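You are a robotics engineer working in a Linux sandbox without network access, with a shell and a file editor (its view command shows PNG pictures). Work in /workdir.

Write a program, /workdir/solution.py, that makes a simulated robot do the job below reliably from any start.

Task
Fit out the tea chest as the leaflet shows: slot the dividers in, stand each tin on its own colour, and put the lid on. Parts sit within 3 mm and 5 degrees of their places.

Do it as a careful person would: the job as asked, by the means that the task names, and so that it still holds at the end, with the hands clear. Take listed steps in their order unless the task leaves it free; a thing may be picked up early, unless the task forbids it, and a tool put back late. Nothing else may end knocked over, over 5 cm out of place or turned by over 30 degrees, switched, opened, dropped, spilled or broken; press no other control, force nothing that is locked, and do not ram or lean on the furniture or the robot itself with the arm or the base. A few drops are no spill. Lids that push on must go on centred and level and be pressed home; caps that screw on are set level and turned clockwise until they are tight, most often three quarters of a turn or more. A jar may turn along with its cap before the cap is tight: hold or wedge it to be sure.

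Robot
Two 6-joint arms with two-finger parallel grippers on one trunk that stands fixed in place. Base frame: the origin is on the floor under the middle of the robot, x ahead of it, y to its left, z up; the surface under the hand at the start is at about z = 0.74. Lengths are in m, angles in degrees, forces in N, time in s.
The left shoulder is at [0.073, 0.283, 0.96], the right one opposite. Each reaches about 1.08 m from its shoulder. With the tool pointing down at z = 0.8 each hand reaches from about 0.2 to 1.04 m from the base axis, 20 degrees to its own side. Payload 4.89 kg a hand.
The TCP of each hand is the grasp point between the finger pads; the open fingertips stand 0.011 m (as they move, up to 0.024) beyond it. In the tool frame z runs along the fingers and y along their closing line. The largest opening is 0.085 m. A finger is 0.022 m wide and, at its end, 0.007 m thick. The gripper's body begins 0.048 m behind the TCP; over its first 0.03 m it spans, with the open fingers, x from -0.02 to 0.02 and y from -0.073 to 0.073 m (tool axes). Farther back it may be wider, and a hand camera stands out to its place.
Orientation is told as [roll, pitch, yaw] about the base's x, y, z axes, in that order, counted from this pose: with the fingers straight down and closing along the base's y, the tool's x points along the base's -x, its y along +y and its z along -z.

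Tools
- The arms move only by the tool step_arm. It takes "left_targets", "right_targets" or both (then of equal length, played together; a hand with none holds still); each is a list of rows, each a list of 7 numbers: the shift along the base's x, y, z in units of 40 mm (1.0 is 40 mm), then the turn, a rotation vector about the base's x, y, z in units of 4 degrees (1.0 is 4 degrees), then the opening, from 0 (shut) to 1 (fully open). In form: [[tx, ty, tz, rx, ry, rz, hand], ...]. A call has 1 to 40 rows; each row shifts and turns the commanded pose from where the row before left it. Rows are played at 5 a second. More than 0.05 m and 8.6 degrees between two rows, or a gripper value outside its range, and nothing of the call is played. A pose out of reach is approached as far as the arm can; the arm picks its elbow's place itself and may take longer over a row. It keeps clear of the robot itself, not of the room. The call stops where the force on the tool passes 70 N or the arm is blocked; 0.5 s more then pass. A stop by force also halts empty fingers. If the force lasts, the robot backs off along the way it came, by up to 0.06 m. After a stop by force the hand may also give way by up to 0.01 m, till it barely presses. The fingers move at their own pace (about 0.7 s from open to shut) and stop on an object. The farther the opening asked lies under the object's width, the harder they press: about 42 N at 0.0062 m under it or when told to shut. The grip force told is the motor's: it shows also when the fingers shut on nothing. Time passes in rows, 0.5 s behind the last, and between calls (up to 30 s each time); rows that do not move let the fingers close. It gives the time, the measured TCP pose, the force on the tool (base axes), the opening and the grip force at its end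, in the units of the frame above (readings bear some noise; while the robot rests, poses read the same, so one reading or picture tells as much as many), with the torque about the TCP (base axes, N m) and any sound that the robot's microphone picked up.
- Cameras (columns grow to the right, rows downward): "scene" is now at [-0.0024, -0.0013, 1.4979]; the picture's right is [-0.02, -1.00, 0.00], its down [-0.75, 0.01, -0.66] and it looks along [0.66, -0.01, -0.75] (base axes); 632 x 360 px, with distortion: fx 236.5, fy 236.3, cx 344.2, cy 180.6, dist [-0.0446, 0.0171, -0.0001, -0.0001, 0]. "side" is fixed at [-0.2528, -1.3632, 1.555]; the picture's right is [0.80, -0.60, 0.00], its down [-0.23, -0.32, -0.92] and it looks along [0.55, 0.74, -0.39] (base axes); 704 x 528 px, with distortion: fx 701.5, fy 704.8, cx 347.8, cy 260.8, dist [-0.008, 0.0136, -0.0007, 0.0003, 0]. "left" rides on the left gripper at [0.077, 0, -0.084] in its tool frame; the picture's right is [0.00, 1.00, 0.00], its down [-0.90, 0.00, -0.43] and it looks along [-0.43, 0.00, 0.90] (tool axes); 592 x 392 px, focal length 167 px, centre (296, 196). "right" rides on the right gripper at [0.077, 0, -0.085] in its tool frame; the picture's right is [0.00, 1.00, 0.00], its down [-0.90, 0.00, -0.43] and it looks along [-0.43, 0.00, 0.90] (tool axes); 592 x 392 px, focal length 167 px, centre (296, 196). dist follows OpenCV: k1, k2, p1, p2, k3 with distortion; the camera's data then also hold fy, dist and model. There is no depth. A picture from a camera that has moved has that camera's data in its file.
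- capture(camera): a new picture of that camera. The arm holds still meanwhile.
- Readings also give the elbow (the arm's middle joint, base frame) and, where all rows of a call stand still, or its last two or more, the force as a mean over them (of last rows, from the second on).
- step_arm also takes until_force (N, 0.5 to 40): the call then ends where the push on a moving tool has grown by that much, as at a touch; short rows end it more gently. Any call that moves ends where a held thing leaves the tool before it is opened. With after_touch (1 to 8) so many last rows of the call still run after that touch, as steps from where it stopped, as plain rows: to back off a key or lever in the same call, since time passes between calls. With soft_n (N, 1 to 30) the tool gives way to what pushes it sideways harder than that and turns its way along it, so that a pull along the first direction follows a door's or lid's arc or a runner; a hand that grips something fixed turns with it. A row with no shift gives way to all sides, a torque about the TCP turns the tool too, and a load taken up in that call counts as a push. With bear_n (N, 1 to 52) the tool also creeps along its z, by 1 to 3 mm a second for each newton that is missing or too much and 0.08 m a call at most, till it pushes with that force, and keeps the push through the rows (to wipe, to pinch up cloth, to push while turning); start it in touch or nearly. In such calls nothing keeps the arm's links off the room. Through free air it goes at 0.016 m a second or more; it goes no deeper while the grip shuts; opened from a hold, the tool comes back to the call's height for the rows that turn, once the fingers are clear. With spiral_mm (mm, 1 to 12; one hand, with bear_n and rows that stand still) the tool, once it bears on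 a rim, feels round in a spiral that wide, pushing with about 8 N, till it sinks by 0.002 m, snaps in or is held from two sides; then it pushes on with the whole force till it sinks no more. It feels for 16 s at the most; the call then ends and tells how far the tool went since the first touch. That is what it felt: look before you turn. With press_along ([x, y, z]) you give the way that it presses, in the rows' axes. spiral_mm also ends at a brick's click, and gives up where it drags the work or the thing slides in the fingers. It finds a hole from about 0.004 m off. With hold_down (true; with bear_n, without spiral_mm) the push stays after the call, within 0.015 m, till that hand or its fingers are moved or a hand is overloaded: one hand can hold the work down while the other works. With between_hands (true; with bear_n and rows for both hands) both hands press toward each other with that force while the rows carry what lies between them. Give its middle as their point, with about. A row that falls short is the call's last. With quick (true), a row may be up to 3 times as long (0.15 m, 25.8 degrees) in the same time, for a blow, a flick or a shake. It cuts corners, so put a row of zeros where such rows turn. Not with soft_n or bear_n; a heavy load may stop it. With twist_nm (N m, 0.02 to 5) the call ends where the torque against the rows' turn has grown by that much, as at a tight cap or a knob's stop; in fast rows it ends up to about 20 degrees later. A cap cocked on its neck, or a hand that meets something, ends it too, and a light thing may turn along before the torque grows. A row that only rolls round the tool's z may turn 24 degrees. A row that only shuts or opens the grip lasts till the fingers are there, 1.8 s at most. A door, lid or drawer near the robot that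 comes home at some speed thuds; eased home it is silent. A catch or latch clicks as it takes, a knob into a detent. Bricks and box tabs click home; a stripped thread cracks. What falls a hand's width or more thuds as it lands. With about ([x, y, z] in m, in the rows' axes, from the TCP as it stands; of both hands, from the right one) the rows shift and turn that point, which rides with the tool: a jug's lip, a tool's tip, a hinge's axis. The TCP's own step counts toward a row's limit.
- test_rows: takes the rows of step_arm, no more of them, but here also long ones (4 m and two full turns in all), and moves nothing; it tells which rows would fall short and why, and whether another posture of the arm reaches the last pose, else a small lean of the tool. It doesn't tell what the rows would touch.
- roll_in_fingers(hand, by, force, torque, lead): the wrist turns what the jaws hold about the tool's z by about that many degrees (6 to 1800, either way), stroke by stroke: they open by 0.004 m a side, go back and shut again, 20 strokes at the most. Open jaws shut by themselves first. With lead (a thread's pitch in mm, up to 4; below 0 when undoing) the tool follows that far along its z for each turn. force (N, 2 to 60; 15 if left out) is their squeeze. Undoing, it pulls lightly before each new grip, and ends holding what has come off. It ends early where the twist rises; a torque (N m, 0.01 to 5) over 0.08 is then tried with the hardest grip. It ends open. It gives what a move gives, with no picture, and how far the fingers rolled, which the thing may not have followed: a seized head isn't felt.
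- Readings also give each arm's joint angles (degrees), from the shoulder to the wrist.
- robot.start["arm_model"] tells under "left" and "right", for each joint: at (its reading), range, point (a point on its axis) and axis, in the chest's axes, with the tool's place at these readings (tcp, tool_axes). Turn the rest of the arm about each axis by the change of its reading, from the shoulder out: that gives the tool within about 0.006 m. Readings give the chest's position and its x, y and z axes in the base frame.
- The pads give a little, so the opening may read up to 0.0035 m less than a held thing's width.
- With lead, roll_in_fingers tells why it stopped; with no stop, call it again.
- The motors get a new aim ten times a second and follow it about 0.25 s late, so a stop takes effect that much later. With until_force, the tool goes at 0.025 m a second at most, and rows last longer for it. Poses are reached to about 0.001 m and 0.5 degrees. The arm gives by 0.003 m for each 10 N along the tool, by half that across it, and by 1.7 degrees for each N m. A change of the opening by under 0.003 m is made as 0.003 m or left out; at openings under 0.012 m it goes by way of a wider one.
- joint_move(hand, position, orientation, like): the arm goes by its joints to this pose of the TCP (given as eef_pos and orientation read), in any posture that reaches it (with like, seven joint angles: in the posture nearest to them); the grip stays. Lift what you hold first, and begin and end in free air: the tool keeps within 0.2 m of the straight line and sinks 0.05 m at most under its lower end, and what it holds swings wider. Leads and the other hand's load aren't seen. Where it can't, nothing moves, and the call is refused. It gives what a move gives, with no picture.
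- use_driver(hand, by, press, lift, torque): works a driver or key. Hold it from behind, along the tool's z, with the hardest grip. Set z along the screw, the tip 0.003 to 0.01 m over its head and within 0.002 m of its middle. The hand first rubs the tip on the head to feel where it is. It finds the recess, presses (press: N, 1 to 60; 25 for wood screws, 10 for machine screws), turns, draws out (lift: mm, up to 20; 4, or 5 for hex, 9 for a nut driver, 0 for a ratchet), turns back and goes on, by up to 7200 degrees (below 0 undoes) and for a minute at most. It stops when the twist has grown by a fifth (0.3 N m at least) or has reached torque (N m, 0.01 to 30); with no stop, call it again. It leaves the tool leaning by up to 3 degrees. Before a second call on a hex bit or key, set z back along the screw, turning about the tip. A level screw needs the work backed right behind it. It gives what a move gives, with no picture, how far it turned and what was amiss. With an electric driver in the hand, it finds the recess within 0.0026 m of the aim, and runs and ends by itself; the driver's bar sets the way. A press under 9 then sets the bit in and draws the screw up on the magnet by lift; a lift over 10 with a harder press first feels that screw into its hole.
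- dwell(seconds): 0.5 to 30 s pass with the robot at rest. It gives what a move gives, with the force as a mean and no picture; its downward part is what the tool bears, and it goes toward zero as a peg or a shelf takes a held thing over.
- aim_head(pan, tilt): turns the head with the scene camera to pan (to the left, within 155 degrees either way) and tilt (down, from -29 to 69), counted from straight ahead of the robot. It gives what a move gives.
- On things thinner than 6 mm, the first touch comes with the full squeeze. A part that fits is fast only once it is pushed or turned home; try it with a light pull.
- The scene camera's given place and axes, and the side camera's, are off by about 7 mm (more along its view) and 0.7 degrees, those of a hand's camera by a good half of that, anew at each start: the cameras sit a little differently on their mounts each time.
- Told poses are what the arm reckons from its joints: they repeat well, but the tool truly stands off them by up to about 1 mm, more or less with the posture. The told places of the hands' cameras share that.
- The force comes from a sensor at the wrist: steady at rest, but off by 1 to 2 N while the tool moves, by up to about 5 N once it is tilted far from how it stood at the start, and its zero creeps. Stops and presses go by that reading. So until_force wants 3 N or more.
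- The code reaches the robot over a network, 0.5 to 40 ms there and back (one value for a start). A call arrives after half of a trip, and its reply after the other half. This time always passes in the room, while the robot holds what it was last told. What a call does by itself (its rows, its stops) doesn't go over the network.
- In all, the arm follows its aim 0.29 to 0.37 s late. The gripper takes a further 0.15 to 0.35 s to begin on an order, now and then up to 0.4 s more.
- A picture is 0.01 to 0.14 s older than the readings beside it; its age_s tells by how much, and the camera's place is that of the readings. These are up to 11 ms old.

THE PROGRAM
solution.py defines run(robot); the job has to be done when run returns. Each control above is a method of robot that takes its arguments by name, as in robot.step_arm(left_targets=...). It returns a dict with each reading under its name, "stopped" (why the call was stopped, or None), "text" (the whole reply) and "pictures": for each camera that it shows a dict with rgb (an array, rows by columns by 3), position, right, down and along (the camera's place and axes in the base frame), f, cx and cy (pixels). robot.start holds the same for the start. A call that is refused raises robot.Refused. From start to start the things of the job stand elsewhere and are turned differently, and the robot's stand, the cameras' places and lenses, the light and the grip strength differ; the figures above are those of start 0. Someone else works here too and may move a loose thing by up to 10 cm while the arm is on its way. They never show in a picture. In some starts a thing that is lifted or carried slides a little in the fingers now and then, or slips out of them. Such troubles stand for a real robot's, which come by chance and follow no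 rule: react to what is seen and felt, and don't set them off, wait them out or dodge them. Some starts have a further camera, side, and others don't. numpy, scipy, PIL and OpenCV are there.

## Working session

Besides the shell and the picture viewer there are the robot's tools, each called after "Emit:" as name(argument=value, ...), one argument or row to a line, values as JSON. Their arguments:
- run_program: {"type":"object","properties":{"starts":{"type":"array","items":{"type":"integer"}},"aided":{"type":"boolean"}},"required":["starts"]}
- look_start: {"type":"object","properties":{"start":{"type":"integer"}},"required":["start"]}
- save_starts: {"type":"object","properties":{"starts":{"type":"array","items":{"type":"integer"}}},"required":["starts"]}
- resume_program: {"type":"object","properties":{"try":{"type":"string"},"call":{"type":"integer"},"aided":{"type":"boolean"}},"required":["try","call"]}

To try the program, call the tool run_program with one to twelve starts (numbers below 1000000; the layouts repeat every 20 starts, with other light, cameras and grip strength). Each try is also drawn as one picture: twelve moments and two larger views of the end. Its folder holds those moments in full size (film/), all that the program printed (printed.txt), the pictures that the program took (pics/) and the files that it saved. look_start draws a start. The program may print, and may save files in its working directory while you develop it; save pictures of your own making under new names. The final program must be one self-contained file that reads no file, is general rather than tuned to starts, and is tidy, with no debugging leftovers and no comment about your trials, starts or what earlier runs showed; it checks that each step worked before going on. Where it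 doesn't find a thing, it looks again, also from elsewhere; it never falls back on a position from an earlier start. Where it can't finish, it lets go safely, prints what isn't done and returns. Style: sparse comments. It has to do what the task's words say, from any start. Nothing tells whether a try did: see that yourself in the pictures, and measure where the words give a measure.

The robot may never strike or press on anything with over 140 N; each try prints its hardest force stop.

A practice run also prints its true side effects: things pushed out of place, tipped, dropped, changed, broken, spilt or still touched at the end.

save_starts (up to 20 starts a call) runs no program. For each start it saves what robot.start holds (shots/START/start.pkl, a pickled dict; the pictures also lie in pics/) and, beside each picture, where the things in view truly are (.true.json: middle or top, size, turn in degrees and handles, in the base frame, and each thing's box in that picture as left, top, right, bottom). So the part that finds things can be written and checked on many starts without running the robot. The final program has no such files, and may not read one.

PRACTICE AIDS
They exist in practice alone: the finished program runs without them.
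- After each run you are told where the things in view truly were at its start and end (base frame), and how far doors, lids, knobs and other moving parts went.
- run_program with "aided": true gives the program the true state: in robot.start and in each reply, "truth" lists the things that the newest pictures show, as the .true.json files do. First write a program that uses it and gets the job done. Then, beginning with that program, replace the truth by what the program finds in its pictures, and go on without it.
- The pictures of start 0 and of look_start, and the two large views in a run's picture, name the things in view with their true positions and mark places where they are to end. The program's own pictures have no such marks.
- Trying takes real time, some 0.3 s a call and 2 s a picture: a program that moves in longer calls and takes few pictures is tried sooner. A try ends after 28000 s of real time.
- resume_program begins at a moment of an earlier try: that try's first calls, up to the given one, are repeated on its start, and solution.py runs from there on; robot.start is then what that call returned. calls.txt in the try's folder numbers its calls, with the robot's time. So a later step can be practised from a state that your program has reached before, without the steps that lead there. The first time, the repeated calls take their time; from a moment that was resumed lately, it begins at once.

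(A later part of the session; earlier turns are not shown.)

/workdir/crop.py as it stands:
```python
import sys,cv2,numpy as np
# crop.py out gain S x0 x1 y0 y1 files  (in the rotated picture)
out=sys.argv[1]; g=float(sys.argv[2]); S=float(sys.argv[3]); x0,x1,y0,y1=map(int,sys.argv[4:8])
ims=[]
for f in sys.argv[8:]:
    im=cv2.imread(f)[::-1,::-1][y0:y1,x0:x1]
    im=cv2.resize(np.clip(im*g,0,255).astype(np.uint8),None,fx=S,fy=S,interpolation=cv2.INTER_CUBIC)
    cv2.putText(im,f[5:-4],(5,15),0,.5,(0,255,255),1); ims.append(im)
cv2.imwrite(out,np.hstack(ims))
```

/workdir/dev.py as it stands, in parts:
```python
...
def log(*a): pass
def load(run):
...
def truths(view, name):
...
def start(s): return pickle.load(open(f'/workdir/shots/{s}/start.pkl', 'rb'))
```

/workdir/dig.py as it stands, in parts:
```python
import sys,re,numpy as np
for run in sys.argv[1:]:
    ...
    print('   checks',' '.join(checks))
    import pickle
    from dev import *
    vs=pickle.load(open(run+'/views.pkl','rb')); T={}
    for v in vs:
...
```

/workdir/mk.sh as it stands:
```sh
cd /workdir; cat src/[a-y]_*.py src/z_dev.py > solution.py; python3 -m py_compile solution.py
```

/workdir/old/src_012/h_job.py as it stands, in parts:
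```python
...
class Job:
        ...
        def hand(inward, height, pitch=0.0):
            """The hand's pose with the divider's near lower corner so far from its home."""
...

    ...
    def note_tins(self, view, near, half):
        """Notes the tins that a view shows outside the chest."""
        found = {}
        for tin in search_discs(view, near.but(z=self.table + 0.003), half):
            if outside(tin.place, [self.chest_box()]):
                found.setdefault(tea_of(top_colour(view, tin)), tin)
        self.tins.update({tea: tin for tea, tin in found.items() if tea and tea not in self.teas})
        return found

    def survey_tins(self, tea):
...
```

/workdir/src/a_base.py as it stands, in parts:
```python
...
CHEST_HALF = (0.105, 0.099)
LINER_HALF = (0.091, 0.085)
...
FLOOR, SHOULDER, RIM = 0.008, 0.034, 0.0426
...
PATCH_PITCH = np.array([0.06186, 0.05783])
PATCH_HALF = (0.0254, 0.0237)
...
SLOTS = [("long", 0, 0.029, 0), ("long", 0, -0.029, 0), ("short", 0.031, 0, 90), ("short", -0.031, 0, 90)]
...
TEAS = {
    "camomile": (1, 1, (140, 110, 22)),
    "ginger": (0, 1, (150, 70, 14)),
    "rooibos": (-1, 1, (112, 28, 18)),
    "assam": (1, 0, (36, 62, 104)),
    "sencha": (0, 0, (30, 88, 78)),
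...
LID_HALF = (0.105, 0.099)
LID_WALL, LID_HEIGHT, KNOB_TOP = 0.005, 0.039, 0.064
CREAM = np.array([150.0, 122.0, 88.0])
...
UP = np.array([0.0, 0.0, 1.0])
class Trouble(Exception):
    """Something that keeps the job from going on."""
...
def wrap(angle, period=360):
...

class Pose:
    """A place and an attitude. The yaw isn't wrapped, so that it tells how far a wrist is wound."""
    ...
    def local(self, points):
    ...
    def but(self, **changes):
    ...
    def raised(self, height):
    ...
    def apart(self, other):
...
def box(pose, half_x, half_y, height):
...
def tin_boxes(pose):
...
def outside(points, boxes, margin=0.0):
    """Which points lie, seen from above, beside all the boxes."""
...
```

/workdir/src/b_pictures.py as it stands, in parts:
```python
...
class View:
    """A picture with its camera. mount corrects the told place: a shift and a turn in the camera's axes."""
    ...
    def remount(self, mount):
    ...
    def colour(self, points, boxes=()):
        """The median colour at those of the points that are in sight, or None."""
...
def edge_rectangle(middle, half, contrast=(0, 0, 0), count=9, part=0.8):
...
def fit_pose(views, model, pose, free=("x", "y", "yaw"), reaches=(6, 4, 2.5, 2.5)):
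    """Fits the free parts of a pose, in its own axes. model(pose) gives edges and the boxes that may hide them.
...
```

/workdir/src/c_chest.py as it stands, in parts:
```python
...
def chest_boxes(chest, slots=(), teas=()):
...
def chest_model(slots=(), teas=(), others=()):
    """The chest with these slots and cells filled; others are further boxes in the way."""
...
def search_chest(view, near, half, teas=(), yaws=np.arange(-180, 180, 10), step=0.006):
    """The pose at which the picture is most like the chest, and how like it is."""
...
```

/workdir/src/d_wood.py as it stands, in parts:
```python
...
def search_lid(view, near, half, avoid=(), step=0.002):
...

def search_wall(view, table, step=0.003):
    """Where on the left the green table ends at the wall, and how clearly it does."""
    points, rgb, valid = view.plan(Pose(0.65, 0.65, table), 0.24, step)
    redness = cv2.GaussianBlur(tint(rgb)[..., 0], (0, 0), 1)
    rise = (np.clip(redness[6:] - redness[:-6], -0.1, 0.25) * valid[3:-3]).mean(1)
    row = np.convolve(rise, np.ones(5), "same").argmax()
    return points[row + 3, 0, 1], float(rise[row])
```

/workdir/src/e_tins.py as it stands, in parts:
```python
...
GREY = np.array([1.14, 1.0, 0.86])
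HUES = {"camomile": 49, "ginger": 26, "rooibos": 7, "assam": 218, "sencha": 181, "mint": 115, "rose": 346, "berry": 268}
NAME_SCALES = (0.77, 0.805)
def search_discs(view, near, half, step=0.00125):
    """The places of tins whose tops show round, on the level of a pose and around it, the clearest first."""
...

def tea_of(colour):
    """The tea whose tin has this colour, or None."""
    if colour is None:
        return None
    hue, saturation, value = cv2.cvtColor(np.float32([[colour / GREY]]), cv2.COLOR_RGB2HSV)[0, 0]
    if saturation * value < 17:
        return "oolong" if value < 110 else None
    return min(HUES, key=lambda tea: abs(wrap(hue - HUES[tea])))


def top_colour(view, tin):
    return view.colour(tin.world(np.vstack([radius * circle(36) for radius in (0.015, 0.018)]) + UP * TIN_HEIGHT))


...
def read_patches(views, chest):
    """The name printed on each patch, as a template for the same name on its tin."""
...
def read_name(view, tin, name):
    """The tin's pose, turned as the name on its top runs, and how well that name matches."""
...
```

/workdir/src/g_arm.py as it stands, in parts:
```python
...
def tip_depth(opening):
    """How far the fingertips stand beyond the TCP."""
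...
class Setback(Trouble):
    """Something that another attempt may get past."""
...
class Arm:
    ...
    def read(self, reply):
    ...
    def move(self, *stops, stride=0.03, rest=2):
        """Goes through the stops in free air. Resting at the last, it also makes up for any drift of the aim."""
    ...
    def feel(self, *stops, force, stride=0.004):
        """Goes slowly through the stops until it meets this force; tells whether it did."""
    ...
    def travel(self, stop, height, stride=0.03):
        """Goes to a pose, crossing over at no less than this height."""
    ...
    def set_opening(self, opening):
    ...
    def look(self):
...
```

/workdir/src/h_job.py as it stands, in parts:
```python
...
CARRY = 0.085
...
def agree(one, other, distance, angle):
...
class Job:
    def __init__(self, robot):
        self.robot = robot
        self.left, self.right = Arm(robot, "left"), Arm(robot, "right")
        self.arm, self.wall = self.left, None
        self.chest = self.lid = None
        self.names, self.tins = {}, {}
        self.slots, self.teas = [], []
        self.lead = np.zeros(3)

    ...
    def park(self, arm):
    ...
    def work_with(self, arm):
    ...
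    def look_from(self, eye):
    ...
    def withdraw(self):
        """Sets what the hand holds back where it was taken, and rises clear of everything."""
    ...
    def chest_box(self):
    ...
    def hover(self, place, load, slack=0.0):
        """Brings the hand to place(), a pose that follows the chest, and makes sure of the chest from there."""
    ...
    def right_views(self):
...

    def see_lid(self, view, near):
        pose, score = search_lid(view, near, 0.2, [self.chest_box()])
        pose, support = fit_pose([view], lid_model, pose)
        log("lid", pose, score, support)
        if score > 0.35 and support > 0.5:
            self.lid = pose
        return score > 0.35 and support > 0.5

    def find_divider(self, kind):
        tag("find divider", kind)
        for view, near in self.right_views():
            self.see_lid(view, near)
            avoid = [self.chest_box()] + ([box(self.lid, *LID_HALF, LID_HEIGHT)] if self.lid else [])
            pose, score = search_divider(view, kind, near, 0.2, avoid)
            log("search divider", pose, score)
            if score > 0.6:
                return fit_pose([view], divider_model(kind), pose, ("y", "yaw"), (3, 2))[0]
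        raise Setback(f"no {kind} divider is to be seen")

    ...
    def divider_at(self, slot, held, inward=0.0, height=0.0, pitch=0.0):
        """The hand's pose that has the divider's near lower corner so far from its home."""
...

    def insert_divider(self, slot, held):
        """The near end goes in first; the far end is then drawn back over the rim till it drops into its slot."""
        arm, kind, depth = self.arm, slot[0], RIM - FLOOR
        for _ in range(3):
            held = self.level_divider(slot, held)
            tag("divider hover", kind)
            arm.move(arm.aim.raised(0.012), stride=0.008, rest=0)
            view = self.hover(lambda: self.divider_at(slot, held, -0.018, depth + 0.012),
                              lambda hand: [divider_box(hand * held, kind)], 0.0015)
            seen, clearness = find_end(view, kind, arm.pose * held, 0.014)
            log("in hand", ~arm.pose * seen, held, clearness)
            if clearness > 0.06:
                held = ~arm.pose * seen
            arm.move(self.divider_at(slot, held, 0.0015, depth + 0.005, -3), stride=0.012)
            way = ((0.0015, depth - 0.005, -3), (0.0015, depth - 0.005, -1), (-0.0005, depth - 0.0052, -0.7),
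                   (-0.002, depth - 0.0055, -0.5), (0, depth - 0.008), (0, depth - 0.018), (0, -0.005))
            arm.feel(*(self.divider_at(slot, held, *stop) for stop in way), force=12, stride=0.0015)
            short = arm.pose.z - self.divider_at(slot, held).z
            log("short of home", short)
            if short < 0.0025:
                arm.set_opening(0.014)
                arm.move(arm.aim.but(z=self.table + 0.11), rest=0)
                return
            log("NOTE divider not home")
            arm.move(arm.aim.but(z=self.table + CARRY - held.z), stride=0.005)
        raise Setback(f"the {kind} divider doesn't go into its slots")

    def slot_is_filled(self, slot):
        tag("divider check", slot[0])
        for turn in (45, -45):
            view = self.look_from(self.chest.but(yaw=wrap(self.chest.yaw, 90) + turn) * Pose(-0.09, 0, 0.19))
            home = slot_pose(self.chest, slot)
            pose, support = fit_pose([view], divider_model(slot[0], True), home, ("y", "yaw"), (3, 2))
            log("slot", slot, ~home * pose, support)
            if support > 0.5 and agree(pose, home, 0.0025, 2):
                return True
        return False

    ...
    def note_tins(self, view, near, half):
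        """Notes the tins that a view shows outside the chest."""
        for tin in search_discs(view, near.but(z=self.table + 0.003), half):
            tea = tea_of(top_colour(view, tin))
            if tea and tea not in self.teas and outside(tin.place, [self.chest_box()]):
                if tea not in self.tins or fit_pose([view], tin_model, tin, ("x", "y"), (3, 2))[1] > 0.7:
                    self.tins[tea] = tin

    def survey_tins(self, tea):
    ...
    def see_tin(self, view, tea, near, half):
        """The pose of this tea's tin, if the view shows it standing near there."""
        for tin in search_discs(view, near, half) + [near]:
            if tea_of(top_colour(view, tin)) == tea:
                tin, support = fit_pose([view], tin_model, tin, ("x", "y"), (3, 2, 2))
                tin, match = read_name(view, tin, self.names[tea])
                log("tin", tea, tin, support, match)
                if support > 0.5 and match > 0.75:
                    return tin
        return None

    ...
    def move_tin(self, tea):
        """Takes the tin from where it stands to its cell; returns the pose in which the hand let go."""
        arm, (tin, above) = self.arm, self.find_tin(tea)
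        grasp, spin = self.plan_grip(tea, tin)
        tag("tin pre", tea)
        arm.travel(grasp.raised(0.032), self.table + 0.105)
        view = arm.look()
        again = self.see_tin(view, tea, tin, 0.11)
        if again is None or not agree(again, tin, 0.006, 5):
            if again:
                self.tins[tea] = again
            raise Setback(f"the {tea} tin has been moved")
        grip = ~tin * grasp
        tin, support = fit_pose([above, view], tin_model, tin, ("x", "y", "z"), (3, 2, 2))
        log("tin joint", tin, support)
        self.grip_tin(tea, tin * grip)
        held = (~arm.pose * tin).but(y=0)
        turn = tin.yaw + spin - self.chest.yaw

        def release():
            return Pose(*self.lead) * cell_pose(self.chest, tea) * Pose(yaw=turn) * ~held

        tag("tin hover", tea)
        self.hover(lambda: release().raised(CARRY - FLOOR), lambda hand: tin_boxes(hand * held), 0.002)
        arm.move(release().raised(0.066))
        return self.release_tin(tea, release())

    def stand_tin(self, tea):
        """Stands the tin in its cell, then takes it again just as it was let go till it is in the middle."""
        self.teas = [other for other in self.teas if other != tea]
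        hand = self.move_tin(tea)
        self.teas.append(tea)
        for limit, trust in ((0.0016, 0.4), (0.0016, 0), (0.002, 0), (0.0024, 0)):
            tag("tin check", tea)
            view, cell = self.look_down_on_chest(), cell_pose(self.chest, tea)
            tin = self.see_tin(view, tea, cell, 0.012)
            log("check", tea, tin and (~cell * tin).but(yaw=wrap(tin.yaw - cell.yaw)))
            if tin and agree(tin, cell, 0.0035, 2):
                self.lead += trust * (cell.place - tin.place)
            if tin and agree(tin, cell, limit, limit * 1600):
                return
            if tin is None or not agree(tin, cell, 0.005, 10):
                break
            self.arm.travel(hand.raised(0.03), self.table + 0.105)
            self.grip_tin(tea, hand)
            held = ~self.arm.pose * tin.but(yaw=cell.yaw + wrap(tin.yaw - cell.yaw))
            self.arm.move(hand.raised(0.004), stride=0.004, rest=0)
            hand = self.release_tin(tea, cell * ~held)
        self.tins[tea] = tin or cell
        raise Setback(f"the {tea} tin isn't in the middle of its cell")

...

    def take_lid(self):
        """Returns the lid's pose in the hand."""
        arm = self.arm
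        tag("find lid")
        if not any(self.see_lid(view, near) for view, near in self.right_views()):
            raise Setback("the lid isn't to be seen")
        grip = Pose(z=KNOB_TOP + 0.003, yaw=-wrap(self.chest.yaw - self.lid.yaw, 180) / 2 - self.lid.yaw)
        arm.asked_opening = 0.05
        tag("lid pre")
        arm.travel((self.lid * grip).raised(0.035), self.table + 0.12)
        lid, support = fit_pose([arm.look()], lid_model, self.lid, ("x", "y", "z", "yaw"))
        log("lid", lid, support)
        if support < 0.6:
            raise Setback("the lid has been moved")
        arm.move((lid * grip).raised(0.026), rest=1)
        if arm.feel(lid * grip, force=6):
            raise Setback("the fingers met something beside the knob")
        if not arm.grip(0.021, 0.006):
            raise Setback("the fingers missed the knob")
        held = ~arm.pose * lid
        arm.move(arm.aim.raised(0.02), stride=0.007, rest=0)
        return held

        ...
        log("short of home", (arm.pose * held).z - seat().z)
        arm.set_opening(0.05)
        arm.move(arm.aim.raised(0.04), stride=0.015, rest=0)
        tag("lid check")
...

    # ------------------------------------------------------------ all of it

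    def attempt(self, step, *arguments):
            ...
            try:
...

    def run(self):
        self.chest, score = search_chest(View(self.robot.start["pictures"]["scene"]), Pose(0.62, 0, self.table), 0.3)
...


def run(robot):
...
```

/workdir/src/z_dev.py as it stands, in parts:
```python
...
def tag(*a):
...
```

```bash
cd /workdir && python3 - <<'EOF'
s=open('dig.py').read()
s=s.replace("    import pickle\n    from dev import *\n","").replace("import sys,re,numpy as np","from dev import *\nimport re")
open('dig.py','w').write(s)
EOF
python3 dig.py runs/014_* | cut -c1-200; python3 crop.py v/a.png 1.2 2.2 180 420 120 390 runs/014_start11/w285_l.png runs/014_start11/w291_l.png; python3 - <<'EOF'
from dev import *
for v in load('runs/014_start11'):
  if v.info['n'] in (285,291):
    t=truths(v,'rose tin')[0]; c=top_colour(v,t); print(c,tea_of(c),search_discs(v,t,.05),v.gain)
EOF
```

```text
== runs/014_start10
   slide at 222 ('sencha tin', array([  0.8,   0.9, -32.3]), 0.0) -> ('sencha tin', array([  0.6,   0.4, -35.4]), 0.0)
   [227 422s] short of home 0.0029
   slide at 239 ('mint tin', array([  1. ,   1.3, -31.4]), 0.0) -> ('mint tin', array([  1.1,   1.3, -34.8]), 0.0)
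   [245 450s] short of home 0.0024
   checks cam:0.5/2 gin:1.1/1 roo:0.9/-1 ass:0.9/-1 sen:0.5/1 min:0.5/-1 ool:0.7/0 ros:0.2/0 ber:0.7/0 lid:0.9/0
   true 0.7/1 1.5/1 1.4/0 0.8/-1 0.0/1 0.8/0 0.2/0 0.1/1 0.3/0
== runs/014_start11
   [285 523s] SETBACK the rose tin isn't where it was seen
   [291 532s] SETBACK the rose tin isn't where it was seen
   [298 543s] SETBACK the rose tin isn't where it was seen
   [305 553s] SETBACK the rose tin isn't where it was seen
   [312 564s] SETBACK the rose tin isn't where it was seen
   <run_path>.Trouble: the rose tin isn't where it was seen
   checks cam:1.4/-1 gin:1.0/0 roo:1.8/0 roo:0.2/-1 ass:1.5/0 sen:0.8/-1 min:1.3/0 ool:1.1/0
== runs/014_start12
   slide at 221 ('sencha tin', array([  0.9,   0.6, -34. ]), 0.0) -> ('sencha tin', array([  0.5,  -0.1, -37.3]), 1.0)
   [227 425s] short of home 0.0027
   [244 454s] short of home -0.002
   slide at 277 ('rose tin', array([ -0.1,   0.8, -34.4]), 0.0) -> ('rose tin', array([ -0.3,   0.7, -39.7]), 0.0)
   [283 521s] short of home 0.0059
   checks cam:0.9/-0 gin:1.1/-0 roo:1.6/0 ass:1.3/0 sen:0.9/-0 min:0.7/2 ool:0.6/-0 ros:0.3/2 ber:1.1/2 lid:0.2/0
   true 2.2/0 2.0/0 0.1/0 2.2/0 1.4/0 0.8/2 2.3/0 0.0/2 1.0/2
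== runs/014_start13
   [138 272s] SETBACK the camomile tin has been moved
   slide at 328 ('berry tin', array([  1.1,  -0.1, -33.2]), 0.0) -> ('berry tin', array([  1.9,  -0.5, -37.4]), 0.0)
   [330 605s] short of home 0.0041
   checks cam:1.1/2 gin:1.7/1 gin:0.1/-0 roo:0.7/-0 ass:1.6/1 sen:0.9/1 min:1.9/3 min:0.6/-2 ool:0.8/1 ros:1.2/2 ber:1.2/-1 lid:0.4/-0
   true 1.6/1 1.2/-1 1.2/0 2.4/0 1.4/0 0.4/-3 2.1/0 2.1/0 1.4/-2
== runs/014_start14
      278 l 27r [0.5523, 0.2567, 0.8865] [0.0, 0.2, -109.0] w 0.0075 1.7 F [-0.2, 0.0, 0.0] [-0.02, -0.03, 0.01] stopped in row 5 (left hand): the held thing left the tool; the commanded pose is now t
   [278 500s] SETBACK a part slipped out of the left hand
   [362 639s] SETBACK the berry tin isn't where it was seen
   [406 714s] short of home 0.0016
   checks cam:1.0/4 cam:0.9/1 gin:1.4/-0 roo:0.7/-0 ass:1.7/4 ass:0.4/1 sen:2.4/-1 sen:1.0/0 min:2.4/-1 min:0.6/1 ool:1.1/-0 ros:0.2/-0 ber:1.0/0 lid:0.3/0
   true 1.0/1 1.7/0 1.7/0 0.6/1 1.0/0 0.8/1 0.6/0 1.1/0 0.5/0
== runs/014_start15
   [96 191s] short of home 0.0129
   [96 191s] NOTE divider not home
   [335 613s] short of home -0.0024
   checks cam:2.8/2 cam:0.4/-1 gin:0.8/-0 roo:1.7/-0 roo:1.2/-1 ass:1.2/-0 sen:1.5/-1 min:1.5/-0 ool:0.6/1 ros:0.7/-0 ber:1.4/-1 lid:0.8/0
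   true 1.1/-1 0.0/0 1.0/0 0.1/-1 2.0/-1 2.2/1 1.1/1 1.0/0 2.2/0
== runs/014_start16
   checks cam:0.4/0 gin:0.1/-1 roo:0.5/0 ass:1.0/0 sen:0.8/-1 min:1.3/0 ool:0.1/-0 ros:0.5/0 ber:0.2/-0 lid:0.6/-0
   true 1.0/0 1.0/0 0.1/0 1.1/0 0.0/0 1.5/0 0.1/0 1.0/0 0.1/0
== runs/014_start8
   checks cam:2.6/1 cam:0.9/-0 gin:0.4/-0 roo:1.0/2 ass:1.4/-0 sen:0.3/-0 min:1.1/-0 ool:1.3/-0 ros:0.9/-0 ber:1.9/-0 ber:0.9/-0 lid:0.4/-0
   true 2.3/-1 0.3/0 1.6/0 2.0/0 1.0/0 0.8/0 1.8/-1 1.7/0 0.3/0Traceback (most recent call last):
  File "<stdin>", line 4, in <module>
AttributeError: 'View' object has no attribute 'gain'
```

View /workdir/v/a.png

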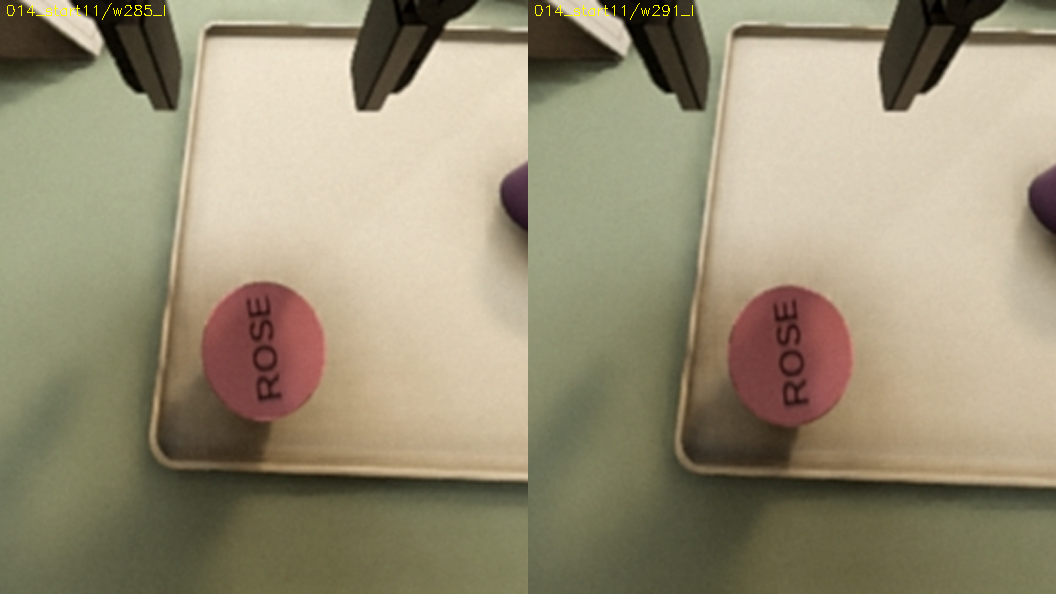

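```bash
cd /workdir && python3 - <<'EOF'
p='src/e_tins.py'; s=open(p).read()
a=s.index('def tea_of'); b=s.index('def top_colour')
s=s[:a]+'''def teas_like(colour):
    """The teas whose tins may show this colour."""
    if colour is None:
        return []
    hue, saturation, value = cv2.cvtColor(np.float32([[colour / GREY]]), cv2.COLOR_RGB2HSV)[0, 0]
    teas = [tea for tea in HUES if abs(wrap(hue - HUES[tea])) < 30 and saturation * value > 10]
    return teas + ["oolong"] * bool(saturation * value < 22)


'''+s[b:]
s=s.replace('"rooibos": 7','"rooibos": 6').replace('"rose": 346','"rose": 345').replace('"berry": 268','"berry": 272')
s+='''def identify(view, tin, names):
    """The tea that a tin's colour and name tell, the tin's pose with the name's turn, and how well the name matches."""
    readings = [(tea, *read_name(view, tin, names[tea])) for tea in teas_like(top_colour(view, tin))]
    return max(readings, key=lambda reading: reading[2], default=(None, tin, 0.0))


'''
open(p,'w').write(s)
EOF
cat >> dev.py <<'EOF'
def run_names(vs):
  cal=[v for v in vs if v.info['tag'][0]=='calib' and v.info['side']=='left']
  later=[v for v in vs if v.info['tag'][0].startswith('tin')]
  for v in cal: v.remount(later[0].info['mount'])
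  chest=fit_pose(cal[:5],chest_model(),truths(cal[0],'tea chest')[0],('x','y','z','yaw'))[0]
  return read_patches(cal[:5],chest)
EOF
cat > t13.py <<'EOF'
from dev import *
from multiprocessing import Pool
def one(run):
  T=[];vs=load(run); names=run_names(vs)
  for v in vs:
    tg=v.info['tag']
    if tg[0] not in('tin first','tin survey'): continue
    c=truths(v,'tea chest')
    near=Pose(v.eye[0]+(.05 if tg[0]=='tin survey' else 0),v.eye[1],.743)
    for d in search_discs(v,near,.3 if tg[0]=='tin survey' else .13):
      if c and not outside(d.place,[box(c[0],*CHEST_HALF,RIM)]): continue
      tea,p,m=identify(v,d,names)
      true=[k for k in TEAS for t in truths(v,k+' tin') if t.apart(d)<.008]
      T.append((round(m,2),tg[0],tea,true,run[-7:],v.info['n']))
  return T
T=sum(Pool(2).map(one,sys.argv[1:]),[])
for k in('tin first','tin survey'):
  good=[t for t in T if t[1]==k and [t[2]]==t[3]]; print(k,len(good),np.percentile([t[0] for t in good],[0,2,10,50]))
print('wrong',[t for t in T if t[3] and [t[2]]!=t[3]])
print('false',sorted([t for t in T if not t[3]],key=lambda t:-t[0])[:6])
EOF
python3 t13.py runs/014_*; grep -A3 "\[96 191s\] short" -B22 runs/014_start15/log.txt | cut -c1-220; grep -B8 "berry tin isn't" runs/014_start14/log.txt | cut -c1-200
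```

```text
tin first 173 [0.26   0.3396 0.862  0.92  ]
tin survey 90 [0.48   0.5134 0.54   0.77  ]
wrong [(0.59, 'tin survey', 'ginger', ['camomile'], 'start12', 132), (0.59, 'tin survey', 'ginger', ['camomile'], 'start13', 134), (0.55, 'tin survey', 'ginger', ['camomile'], 'start14', 133), (0.55, 'tin survey', 'ginger', ['camomile'], '_start8', 138)]
false [(0.46, 'tin first', 'rooibos', [], 'start11', 156), (0.4, 'tin first', 'ginger', [], 'start16', 261), (0.39, 'tin first', 'ginger', [], 'start15', 261), (0.38, 'tin first', 'mint', [], 'start12', 215), (0.35, 'tin first', 'oolong', [], 'start12', 153), (0.35, 'tin first', 'mint', [], '_start8', 234)]
   89 r 12r [0.6627, -0.0987, 0.8593] [0.1, 0.0, -1.0] w 0.004 25.9 F [0.1, -0.1, -0.3] [0.02, 0.01, -0.01] ERR 0.1 0.0 -0.3 -0.1 0.0 0.1
      TRUTH short divider ([0.664, -0.099, 0.841], -1.0, 0)
        HELD ('short divider', <1.3 -0.3 -18.3 | 0.0 0.0 -0.1>, 'tilt', 0)
[90 176s] chest <664.0 -3.8 739.3 | -90.8 0.0 0.0> 0.8669
   91 r 19r [0.6631, -0.0986, 0.8176] [0.0, 0.0, -1.1] w 0.004 26.0 F [-0.9, 0.2, 2.3] [-0.05, -0.15, 0.02] stopped in row 17 (right hand): TOUCH ERR 0.3 0.3 0.0 -0.2 0.0 0.0
      TRUTH short divider ([0.665, -0.099, 0.799], -1.0, 0)
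        HELD ('short divider', <1.9 -0.4 -18.6 | 0.1 0.0 0.0>, 'tilt', 0)
[91 180s] hangs -0.0004
   92 r 2r [0.6629, -0.0989, 0.8292] [0.0, 0.1, -1.1] w 0.004 25.1 F [-0.4, 0.1, -0.6] [-0.01, -0.06, 0.0] ERR 0.1 0.0 -0.4 -0.2 0.1 0.0
      TRUTH short divider ([0.664, -0.099, 0.81], -1.0, 0)
        HELD ('short divider', <1.1 -0.1 -19.2 | 0.1 -0.1 -0.0>, 'tilt', 0)
   93 r 5r [0.6454, -0.0344, 0.8297] [0.1, 0.0, -1.1] w 0.004 25.6 F [0.6, -0.2, -0.1] [0.03, 0.06, 0.01] ERR -0.4 0.1 0.1 -0.3 0.0 0.1
      TRUTH short divider ([0.647, -0.035, 0.811], -1.0, 0)
        HELD ('short divider', <1.6 -0.6 -18.7 | 0.1 0.0 -0.1>, 'tilt', 0)
[94 182s] chest <663.5 -3.3 739.3 | -90.9 0.0 0.0> 0.8861
[94 182s] in hand <0.2 -0.0 -35.7 | 0.0 0.0 0.0> <-0.2 0.0 -35.7 | 0.0 0.0 0.0> 0.2425
   95 r 4r [0.6628, -0.0352, 0.827] [-0.2, -2.9, -0.6] w 0.004 25.6 F [-1.0, 0.4, 0.0] [-0.05, -0.15, -0.01] ERR -0.1 -0.5 -0.2 0.2 0.1 -0.2
      TRUTH short divider ([0.666, -0.036, 0.809], -1.0, 3)
        HELD ('short divider', <2.3 -0.7 -18.1 | -0.4 2.9 0.2>, 'tilt', 3)
   96 r 39r [0.663, -0.0343, 0.7959] [0.0, 0.1, -0.7] w 0.004 25.3 F [-0.7, 0.9, 0.4] [-0.06, 0.03, 0.03] stopped in row 32 (right hand): TOUCH ERR -0.4 0.5 0.0 0.1 0.1 0.0
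      TRUTH short divider ([0.665, -0.035, 0.777], -1.0, 0)
        HELD ('short divider', <2.0 -0.7 -18.9 | -0.3 -0.1 0.0>, 'tilt', 0)
[96 191s] short of home 0.0129
[96 191s] NOTE divider not home
   97 r 15r [0.6636, -0.035, 0.8598] [0.0, 0.0, -0.8] w 0.004 25.6 F [0.0, 0.3, -0.6] [-0.03, -0.01, -0.02] ERR 0.2 -0.2 -0.2 0.0 0.0 0.0
      TRUTH long divider ([0.637, -0.004, 0.764], 89.0, 0)
   356 l 10r [0.7159, 0.0729, 0.8964] [0.2, -0.2, 6.8] w 0.0524 0.2 F [-0.2, -0.4, -0.1] [0.06, -0.04, 0.0] ERR 0.1 0.8 -0.3 -0.2 -0.2 0.2
   357 l 3r [0.716, 0.0717, 0.8964] [0.2, -0.2, 6.8] w 0.0524 0.0 F [0.5, -0.4, -0.4] [0.06, 0.06, 0.01] ERR 0.2 -0.4 -0.3 -0.2 -0.2 0.2
[358 632s] chest <649.1 63.9 740.7 | -83.0 0.0 0.0> 0.7688
[358 632s] tin rose <591.5 56.6 748.7 | -83.0 0.0 0.0> 1.0 0.9335
[358 632s] check rose <0.2 -0.1 0.0 | -0.0 0.0 0.0>
   359 l 15r [0.5551, 0.2837, 0.8635] [0.3, -0.2, -89.8] w 0.0564 0.2 F [-0.1, -0.5, -0.6] [0.09, -0.04, 0.0] ERR 0.1 -0.7 -1.2 0.2 -0.2 0.3
   360 l 3r [0.5552, 0.2835, 0.8649] [0.3, -0.1, -89.7] w 0.0564 0.0 F [0.1, -0.5, -0.1] [0.09, -0.01, -0.01] ERR 0.2 -0.9 0.2 0.3 -0.1 0.3
   361 l 3r [0.5552, 0.2846, 0.8649] [0.3, -0.1, -89.7] w 0.0564 0.1 F [0.3, -0.5, 0.1] [0.08, 0.02, -0.01] ERR 0.2 0.2 0.2 0.3 -0.1 0.3
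[362 639s] SETBACK the berry tin isn't where it was seen
```

```bash
cd /workdir && cat > t14.py <<'EOF'
from dev import *
import re
num=lambda s:[float(a) for a in re.findall(r'-?\d+\.\d+',s)]
R=[]
for run in sys.argv[1:]:
  vs=[v for v in load(run) if v.info['tag'][0]=='tin audit']
  if not vs: continue
  v=vs[-1]; c=truths(v,'tea chest')[0]
  ch,s=fit_pose([v],chest_model(SLOTS,list(TEAS)),c.but(z=float(re.findall(r'\] chest <\S+ \S+ (\S+)',open(run+'/log.txt').read())[-4])/1000))
  E=[]
  for k in TEAS:
    t=truths(v,k+' tin')[0]; p,_=fit_pose([v],tin_model,t.but(z=ch.z+FLOOR),('x','y'),(3,2,2))
    e=(p.place-t.place)-(ch.place-c.place); e=Pose(yaw=v.hand.yaw).local(e)[:2]*1000
    d=Pose(yaw=v.hand.yaw).local(t.place-c.place)[:2]*1000
    E.append((*d,*e))
  E=np.array(E); R.append(E); print(run[-7:],E[:,2:].mean(0).round(2),E[:,2:].std(0).round(2),'scale',((E[:,:2]*E[:,2:]).sum(0)/(E[:,:2]**2).sum(0)*60).round(2),round(s,2),'yaw',round(wrap(ch.yaw-c.yaw),2))
E=np.vstack(R); print(E[:,2:].mean(0).round(2),((E[:,:2]*E[:,2:]).sum(0)/(E[:,:2]**2).sum(0)*60).round(2))
EOF
python3 t14.py runs/014_* runs/013_start4; grep -h -A1 -B3 "slipped" runs/014_start14/log.txt | cut -c1-200; grep -A6 "slipped" runs/014_start14/log.txt | grep TRUTH; grep -B6 "camomile tin has been" runs/014_start13/log.txt | cut -c1-200
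```

```text
start10 [0.13 0.24] [0.58 0.44] scale [0.36 0.1 ] 0.9 yaw -0.51
start12 [-0.11 -0.66] [0.58 0.42] scale [-0.59 -0.28] 0.58 yaw 0.22
start13 [-0.68  0.55] [0.23 0.41] scale [ 0.   -0.18] 0.78 yaw 0.22
start14 [ 0.18 -0.29] [0.33 0.4 ] scale [-0.3  -0.35] 0.59 yaw 0.22
start15 [-1.78  1.55] [0.39 0.63] scale [-0.42 -0.57] 0.5 yaw 0.13
start16 [-0.05  0.26] [0.32 0.33] scale [-0.    0.11] 0.89 yaw 0.06
_start8 [-0.51  0.53] [0.21 0.46] scale [-0.11 -0.12] 0.75 yaw -0.25
_start4 [-0.49 -0.17] [0.43 0.46] scale [-0.09  0.06] 0.88 yaw -0.14
[-0.41  0.25] [-0.14 -0.16]
   277 l 3r [0.5489, 0.2623, 0.8061] [-0.1, 0.2, -114.9] w 0.0432 33.0 F [-0.2, -0.4, -0.1] [0.06, -0.02, 0.01] ERR -0.1 -0.3 -0.3 0.1 0.2 -0.1
        HELD ('mint tin', <1.7 -0.2 -34.1 | 235.9 0.2 0.1>, 'tilt', 0)
   278 l 27r [0.5523, 0.2567, 0.8865] [0.0, 0.2, -109.0] w 0.0075 1.7 F [-0.2, 0.0, 0.0] [-0.02, -0.03, 0.01] stopped in row 5 (left hand): the held thing left the tool; the commanded pose is now the 
[278 500s] SETBACK a part slipped out of the left hand
   279 l 3r [0.5525, 0.2568, 0.8865] [0.1, 0.3, -109.0] w 0.018 0.0 F [0.2, 0.2, -0.2] [-0.04, 0.02, 0.01] ERR 0.2 0.1 0.0 0.0 0.1 0.1
   133 l 12r [0.6571, 0.2397, 1.0166] [0.1, 0.1, 0.0] w 0.0853 0.1 F [0.3, 0.4, 0.1] [-0.06, 0.03, -0.01] ERR 0.1 0.2 0.6 0.0 0.1 0.1
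   135 l 14r [0.6953, 0.1974, 0.864] [0.0, 0.1, -90.2] w 0.0565 0.1 F [0.3, 0.7, 0.3] [-0.1, 0.05, -0.01] ERR 0.3 -0.1 -0.0 -0.2 0.1 0.0
[136 268s] tin camomile <697.4 275.1 743.0 | -58.0 0.0 0.0> 0.9028 0.9166
[136 268s] grip <697.4 275.1 804.0 | 0.0 0.0 0.0> -40.5958 10.1489
   137 l 15r [0.6976, 0.2757, 0.8364] [0.0, -0.1, -0.3] w 0.0565 0.0 F [-0.2, 0.5, 0.5] [-0.08, -0.03, 0.0] ERR 0.2 0.6 0.4 -0.3 -0.1 0.0
      TRUTH camomile tin ([0.709, 0.201, 0.772], -69.0, 0)
[138 272s] SETBACK the camomile tin has been moved
```

```bash
cd /workdir && cat > t15.py <<'EOF'
from dev import *
import dev,re
from multiprocessing import Pool
def mk(inner,outer,contrast,half=CHEST_HALF):
  def chest_model(slots=(), teas=(), others=()):
    parts = [edge_rectangle(np.r_[PATCH_PITCH * (column, row), FLOOR], PATCH_HALF, CREAM - colour, 7)
             for tea, (column, row, colour) in TEAS.items() if tea not in teas]
    if inner: parts.append(edge_rectangle(UP * RIM, LINER_HALF, count=inner, part=0.93))
    if outer: parts.append(edge_rectangle(UP * SHOULDER, half, contrast, count=outer, part=0.93))
    edges = np.vstack(parts)
    return lambda pose: (edges, chest_boxes(pose, slots, teas) + list(others))
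  return chest_model
M=[mk(36,24,(0,0,0)),mk(36,36,(-.7,1,0)),mk(0,48,(-.7,1,0)),mk(16,48,(-.7,1,0))]
def one(run):
  vs=load(run); rng=np.random.default_rng(0); out=[]; teas=[]; ref=None
  z=float(re.findall(r'\] mount .*<\S+ \S+ (\S+)',open(run+'/log.txt').read())[0])/1000
  for v in vs:
    tg=v.info['tag']
    if tg[0]=='divider check' and v.info['side']=='left':
      ref=fit_pose([v],mk(0,0,0)(SLOTS),truths(v,'tea chest')[0].but(z=z))[0]
    if tg[0] not in('tin check','tin hover'): continue
    oth=[]
    if tg[0]=='tin hover':
      oth=tin_boxes(v.hand.raised(-.061)); teas=[t for t in teas if t!=tg[1]]
    elif tg[1] not in teas: teas.append(tg[1])
    if len(teas)<5: continue
    st=ref*Pose(*rng.uniform(-.003,.003,2),0,rng.uniform(-1,1))
    row=[tg[0]=='tin hover']
    for m in M:
      p,s=fit_pose([v],m(SLOTS,teas,oth),st); row+=[*(Pose(yaw=v.hand.yaw).local(p.place-ref.place)[:2]*1000),p.yaw-ref.yaw,s]
    out.append(row)
  return out
R=np.array(sum(Pool(2).map(one,sys.argv[1:]),[]))
for h in (0,1):
  for i in range(len(M)):
    a=R[R[:,0]==h,1+4*i:5+4*i]; print(h,i,len(a),'mean',a.mean(0).round(2),'sd',a.std(0).round(2),'max',np.abs(a[:,:3]).max(0).round(2),'minsup',a[:,3].min().round(2))
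EOF
python3 t15.py runs/014_* runs/013_start4
```

```text
0 0 50 mean [ 0.26 -0.05 -0.    0.83] sd [0.17 0.14 0.06 0.04] max [0.55 0.3  0.14] minsup 0.74
0 1 50 mean [ 0.26 -0.05 -0.01  0.84] sd [0.18 0.17 0.07 0.05] max [0.57 0.39 0.2 ] minsup 0.73
0 2 50 mean [ 0.18 -0.04 -0.04  0.82] sd [0.36 0.24 0.09 0.07] max [0.7  0.58 0.27] minsup 0.69
0 3 50 mean [ 0.22 -0.04 -0.03  0.83] sd [0.26 0.21 0.08 0.06] max [0.65 0.48 0.24] minsup 0.69
1 0 34 mean [0.23 0.28 0.01 0.88] sd [0.41 0.65 0.08 0.05] max [1.37 1.5  0.16] minsup 0.78
1 1 34 mean [-0.26  0.18  0.03  0.76] sd [1.15 1.08 0.1  0.09] max [4.18 3.13 0.3 ] minsup 0.61
1 2 34 mean [-1.43  0.62  0.01  0.85] sd [2.27 1.51 0.08 0.1 ] max [5.4  3.16 0.17] minsup 0.58
1 3 34 mean [-1.41  0.7   0.01  0.8 ] sd [1.96 1.5  0.08 0.1 ] max [5.45 3.98 0.19] minsup 0.54
```

```bash
cd /workdir && grep -h "in hand.*<.*> 0\.[0-9]*$" runs/014*/log.txt runs/012*/log.txt | grep -v "> <" | cut -c1-100; grep -h "check lid" runs/014*/log.txt runs/012*/log.txt;  grep -h -B2 "short of home" runs/014*/log.txt | grep -B1 "HELD ('glazed" | cut -c1-220 | grep -v "^--"
```

```text
[325 588s] in hand <-0.3 0.1 0.7 | -0.0 -0.0 0.2> 0.7176
[327 594s] in hand <-0.0 0.0 0.2 | 0.0 -0.2 0.0> 0.6791
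[352 642s] in hand <1.0 0.1 0.1 | -0.0 0.3 0.2> 0.9457
[401 705s] in hand <-0.2 -0.2 0.0 | 0.1 -0.5 0.2> 0.7612
[373 678s] in hand <-0.3 -0.3 0.1 | 0.1 -0.4 0.3> 0.7895
[331 608s] in hand <0.3 -0.0 -0.1 | 0.1 0.4 0.2> 0.7537
[364 638s] in hand <-0.0 0.3 0.4 | -0.0 -0.1 0.2> 0.9328
[331 563s] in hand <-0.2 0.0 0.3 | -0.1 0.3 0.1> 0.752
[282 503s] in hand <1.1 0.1 0.2 | -0.1 1.0 0.1> 0.7197
[286 500s] in hand <-0.4 -0.1 0.0 | 0.0 -0.0 0.2> 0.7985
[311 546s] in hand <-0.2 -0.2 0.3 | 0.1 -0.2 0.1> 0.7328
[292 507s] in hand <-0.2 0.4 -0.0 | 0.0 0.1 0.2> 0.9179
[278 486s] in hand <0.7 0.2 0.1 | -0.1 0.5 0.2> 0.8779
[335 603s] check lid <0.8 0.4 0.5 | 0.1 0.2 0.1> 0.9012
[337 610s] check lid <0.1 0.2 1.0 | 0.1 2.1 0.2> 0.686
[362 657s] check lid <-0.4 0.0 1.1 | -0.1 -0.3 0.1> 0.8713
[410 718s] check lid <-0.1 -0.3 0.7 | 0.5 -0.4 0.2> 0.9143
[383 693s] check lid <-0.6 0.6 1.8 | 0.2 -0.8 0.5> 0.8103
[340 621s] check lid <-0.4 0.5 0.7 | -0.1 0.1 0.3> 0.7759
[374 653s] check lid <-0.4 0.1 1.0 | -0.2 -0.0 0.1> 0.8671
[341 578s] check lid <-0.8 0.3 1.0 | 0.1 -0.1 0.2> 0.7976
[291 517s] check lid <-0.2 -0.0 0.5 | 0.1 -0.1 0.2> 0.678
[295 513s] check lid <-0.8 -1.6 1.4 | 0.0 0.5 0.3> 0.7886
[322 562s] check lid <-0.7 0.4 1.4 | -0.0 -0.2 0.1> 0.8353
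[304 524s] check lid <-0.3 -0.1 1.0 | -0.4 0.0 0.1> 0.8851
[287 499s] check lid <-0.3 0.5 0.7 | -0.1 0.8 -0.0> 0.7176
      TRUTH glazed lid ([0.653, 0.104, 0.806], -93.0, 0)
        HELD ('glazed lid', <-0.5 0.1 -35.4 | -90.8 -0.1 -0.3>, 'tilt', 0)
      TRUTH glazed lid ([0.571, 0.012, 0.806], -91.0, 0)
        HELD ('glazed lid', <0.6 0.3 -35.4 | -89.2 0.1 0.1>, 'tilt', 0)
      TRUTH glazed lid ([0.613, -0.02, 0.806], -99.0, 0)
        HELD ('glazed lid', <-0.6 0.6 -35.0 | -100.6 0.1 -0.3>, 'tilt', 0)
      TRUTH glazed lid ([0.649, 0.062, 0.806], -82.0, 0)
        HELD ('glazed lid', <-0.7 -0.3 -37.0 | -87.3 0.0 0.0>, 'tilt', 0)
      TRUTH glazed lid ([0.666, -0.004, 0.806], -91.0, 0)
        HELD ('glazed lid', <0.4 -0.5 -35.6 | -101.1 0.2 -0.5>, 'tilt', 0)
      TRUTH glazed lid ([0.557, -0.011, 0.806], -89.0, 0)
        HELD ('glazed lid', <0.1 0.8 -36.4 | -92.2 -0.0 -0.2>, 'tilt', 0)
      TRUTH glazed lid ([0.646, 0.033, 0.806], -96.0, 0)
        HELD ('glazed lid', <0.1 -0.4 -34.5 | -93.1 -0.3 0.2>, 'tilt', 0)
```

```bash
cd /workdir && python3 - <<'EOF'
p='src/e_tins.py'; s=open(p).read()
a=s.index('def teas_like'); b=s.index('def top_colour')
s=s[:a]+'''def teas_like(colour):
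    """The teas whose tins may show this colour, each with how far it is off."""
    if colour is None:
        return {}
    hue, saturation, value = cv2.cvtColor(np.float32([[colour / GREY]]), cv2.COLOR_RGB2HSV)[0, 0]
    misses = {tea: abs(wrap(hue - HUES[tea])) / 30 for tea in HUES if saturation * value > 10}
    return {tea: miss for tea, miss in {**misses, "oolong": saturation * value / 22}.items() if miss < 1}


'''+s[b:]
a=s.index('    readings = [(tea')
s=s[:a]+'''    misses = teas_like(top_colour(view, tin))
    readings = [(tea, *read_name(view, tin, names[tea])) for tea in misses]
    return max(readings, key=lambda reading: reading[2] - 0.25 * misses[reading[0]], default=(None, tin, 0.0))


'''
open(p,'w').write(s)

p='src/h_job.py'; s=open(p).read()
def rep(a,b):
    global s
    assert s.count(a)==1,(s.count(a),a)
    s=s.replace(a,b)
rep('''            tea = tea_of(top_colour(view, tin))
            if tea and tea not in self.teas and outside(tin.place, [self.chest_box()]):
                if tea not in self.tins or fit_pose([view], tin_model, tin, ("x", "y"), (3, 2))[1] > 0.7:
                    self.tins[tea] = tin
''','''            if outside(tin.place, [self.chest_box()]):
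                tea, tin, match = identify(view, tin, self.names)
                if tea not in self.teas and match > (0.65 if tea in self.tins else 0.45):
                    self.tins[tea] = tin
''')
rep('''            if tea_of(top_colour(view, tin)) == tea:
                tin, support = fit_pose([view], tin_model, tin, ("x", "y"), (3, 2, 2))
                tin, match = read_name(view, tin, self.names[tea])
                log("tin", tea, tin, support, match)
                if support > 0.5 and match > 0.75:
''','''            if tea in teas_like(top_colour(view, tin)):
                tin, support = fit_pose([view], tin_model, tin, ("x", "y"), (3, 2, 2))
                read, tin, match = identify(view, tin, self.names)
                log("tin", tea, read, tin, support, match)
                if read == tea and support > 0.5 and match > 0.75:
''')
rep('''            short = arm.pose.z - self.divider_at(slot, held).z
            log("short of home", short)
            if short < 0.0025:
''','''            if self.ease_home(self.divider_at(slot, held)):
''')
rep('''    def insert_divider(self''','''    def ease_home(self, home):
        """Jiggles a divider that has caught at a crossing; tells whether it is home."""
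        arm = self.arm
        for x, y in ((-1, 0), (1, 0), (0, -1), (0, 1)):
            log("short of home", arm.pose.z - home.z)
            if not 0.0025 < arm.pose.z - home.z < 0.02:
                break
            aside = home * Pose(0.0012 * x, 0.0012 * y)
            arm.move(aside.but(z=arm.pose.z + 0.005), stride=0.004, rest=1)
            arm.feel(aside.raised(0.008), home.raised(-0.005), force=12, stride=0.002)
        return arm.pose.z - home.z <= 0.0025

    def insert_divider(self''')
a=s.index('    def take_lid'); b=s.index('    # ------------------------------------------------------------ all of it')
s=s[:a]+'''    def find_lid(self):
        tag("find lid")
        for view, near in self.right_views():
            if self.see_lid(view, near, [self.chest_box()]) or self.see_lid(view, self.chest.raised(RIM)):
                return
        raise Setback("the lid isn't to be seen")

    def take_lid(self):
        """Returns the lid's pose in the hand."""
        arm = self.arm
        self.find_lid()
        grip = Pose(z=KNOB_TOP + 0.003, yaw=-wrap(self.chest.yaw - self.lid.yaw, 180) / 2 - self.lid.yaw)
        arm.asked_opening = 0.05
        tag("lid pre")
        arm.travel((self.lid * grip).raised(0.035), self.table + 0.14)
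        lid, support = measure_lid(arm.look(), self.lid)
        log("lid", lid, support)
        if support < 0.6:
            raise Setback("the lid has been moved")
        arm.move((lid * grip).raised(0.026), rest=1)
        if arm.feel(lid * grip, force=6):
            raise Setback("the fingers met something beside the knob")
        if not arm.grip(0.021, 0.006):
            raise Setback("the fingers missed the knob")
        held = ~arm.pose * lid
        arm.move(arm.aim.raised(0.02), stride=0.007, rest=0)
        return held

    def lid_is_home(self, seat):
        """Presses on the knob, whose height tells whether the lid is down all round."""
        arm, tip = self.arm, KNOB_TOP + tip_depth(0)
        tag("lid check")
        lid, support = measure_lid(self.look_from(Pose(seat.x - 0.06, seat.y, self.table + 0.26)), seat)
        log("check lid", ~seat * lid, support)
        if support < 0.5 or not agree(lid, seat, 0.003, 2):
            return False
        knob = Pose(lid.x, lid.y, seat.z + tip)
        arm.asked_opening = 0.004
        arm.move(knob.raised(0.025))
        arm.feel(knob.raised(-0.008), force=15, stride=0.003)
        high = arm.pose.z - knob.z
        log("NOTE knob", high)
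        arm.move(knob.raised(0.05), rest=0)
        return high < 0.0025

    def put_lid_on(self):
        arm, held = self.arm, self.take_lid()
        yaw = (arm.pose * held).yaw

        def seat():
            return self.chest.but(yaw=yaw + wrap(self.chest.yaw - yaw, 180)).raised(SHOULDER)

        tag("lid beside")
        self.hover(lambda: seat().but(y=self.chest.y - 0.24, z=self.table + CARRY) * ~held,
                   lambda hand: [box(hand * held, *LID_HALF, LID_HEIGHT)], 0.003)
        tag("lid hover")
        arm.move(seat().but(z=self.table + CARRY) * ~held, stride=0.02)
        lid, support = measure_lid(arm.look(), arm.pose * held)
        log("in hand", ~(arm.pose * held) * lid, support)
        if support > 0.5:
            held = ~arm.pose * lid
        arm.move(seat().raised(0.035) * ~held, stride=0.01)
        arm.feel(seat().raised(-0.01) * ~held, force=20, stride=0.003)
        log("short of home", (arm.pose * held).z - seat().z)
        arm.set_opening(0.05)
        arm.move(arm.aim.raised(0.04), stride=0.015, rest=0)
        if not self.lid_is_home(seat()):
            raise Setback("the lid doesn't sit home")

'''+s[b:]
rep('''    def see_lid(self, view, near):
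        pose, score = search_lid(view, near, 0.2, [self.chest_box()])
''','''    def see_lid(self, view, near, avoid=()):
        pose, score = search_lid(view, near, 0.2, avoid)
''')
rep('''            self.see_lid(view, near)
            avoid''','''            self.see_lid(view, near, [self.chest_box()])
            avoid''')
a=s.index('    def run(self)')
s=s[:a]+'''    def get_ready(self):
        self.chest = search_chest(View(self.robot.start["pictures"]["scene"]), Pose(0.62, 0, self.table), 0.3)[0]
        self.left.move(self.left.aim.but(y=min(self.left.aim.y, 0.3)), rest=0)
        self.park(self.right)
        self.attempt(self.calibrate)
        self.wall, clearness = search_wall(self.look_from(Pose(0.55, 0.3, self.table + 0.33)), self.table)
        log("wall", self.wall, clearness)
        self.work_with(self.right)
        self.attempt(self.calibrate)

    def stand_tins(self):
        self.attempt(self.look_down_on_chest)
        misplaced = list(TEAS)
        for _ in range(3):
            for tea in misplaced:
                self.attempt(self.stand_tin, tea)
            misplaced = self.attempt(self.misplaced_tins)
            if not misplaced:
                return
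        self.teas = [tea for tea in self.teas if tea not in misplaced]
        raise Trouble("not all tins stay in their places")

    def run(self):
        self.get_ready()
        for slot in SLOTS:
            self.attempt(self.fit_divider, slot)
        self.work_with(self.left)
        self.stand_tins()
        self.work_with(self.right)
        self.attempt(self.look_down_on_chest)
        self.attempt(self.put_lid_on)
        self.closed = True
        self.park(self.right)

    def give_up(self, reason):
        left_over = [f"a {slot[0]} divider" for slot in SLOTS if slot not in self.slots]
        left_over += [f"the {tea} tin" for tea in TEAS if tea not in self.teas] + ["the lid"] * (not self.closed)
        print(f"Stopped: {reason}. Not in place: {', '.join(left_over) or 'nothing'}.")
        try:
            self.withdraw()
            self.park(self.arm)
        except (Trouble, self.robot.Refused) as trouble:
            print(f"The hand isn't clear: {trouble}.")


def run(robot):
    job = Job(robot)
    try:
        job.run()
    except (Trouble, robot.Refused) as trouble:
        job.give_up(trouble)
'''
rep('''        self.slots, self.teas = [], []
''','''        self.slots, self.teas, self.closed = [], [], False
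''')
open(p,'w').write(s)

p='src/d_wood.py'; s=open(p).read()
rep('''def search_wall''','''def measure_lid(view, near):
    """The lid's pose close to the given one, tilted only if it clearly is, and how well the view bears it out."""
    fits = [fit_pose([view], lid_model, near.raised(rise), ("x", "y", "z", "yaw")) for rise in (0, -0.006, 0.006)]
    level, support = max(fits, key=lambda fit: fit[1])
    tilted, tilted_support = fit_pose([view], lid_model, level, ("x", "y", "z", "yaw", "pitch", "roll"))
    return (tilted, tilted_support) if tilted_support > support + 0.12 else (level, support)


def search_wall''')
open(p,'w').write(s)
EOF
sh mk.sh; python3 t13.py runs/014_* | cut -c1-400
```

```text
tin first 173 [0.26   0.3396 0.862  0.92  ]
tin survey 91 [0.46  0.488 0.54  0.77 ]
wrong [(0.59, 'tin survey', 'ginger', ['camomile'], 'start13', 134), (0.55, 'tin survey', 'ginger', ['camomile'], 'start14', 133), (0.55, 'tin survey', 'ginger', ['camomile'], '_start8', 138)]
false [(0.44, 'tin first', 'ginger', [], 'start11', 156), (0.4, 'tin first', 'ginger', [], 'start16', 261), (0.39, 'tin first', 'ginger', [], 'start15', 261), (0.38, 'tin first', 'mint', [], 'start12', 215), (0.35, 'tin first', 'oolong', [], 'start12', 153), (0.35, 'tin first', 'mint', [], '_start8', 234)]
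```

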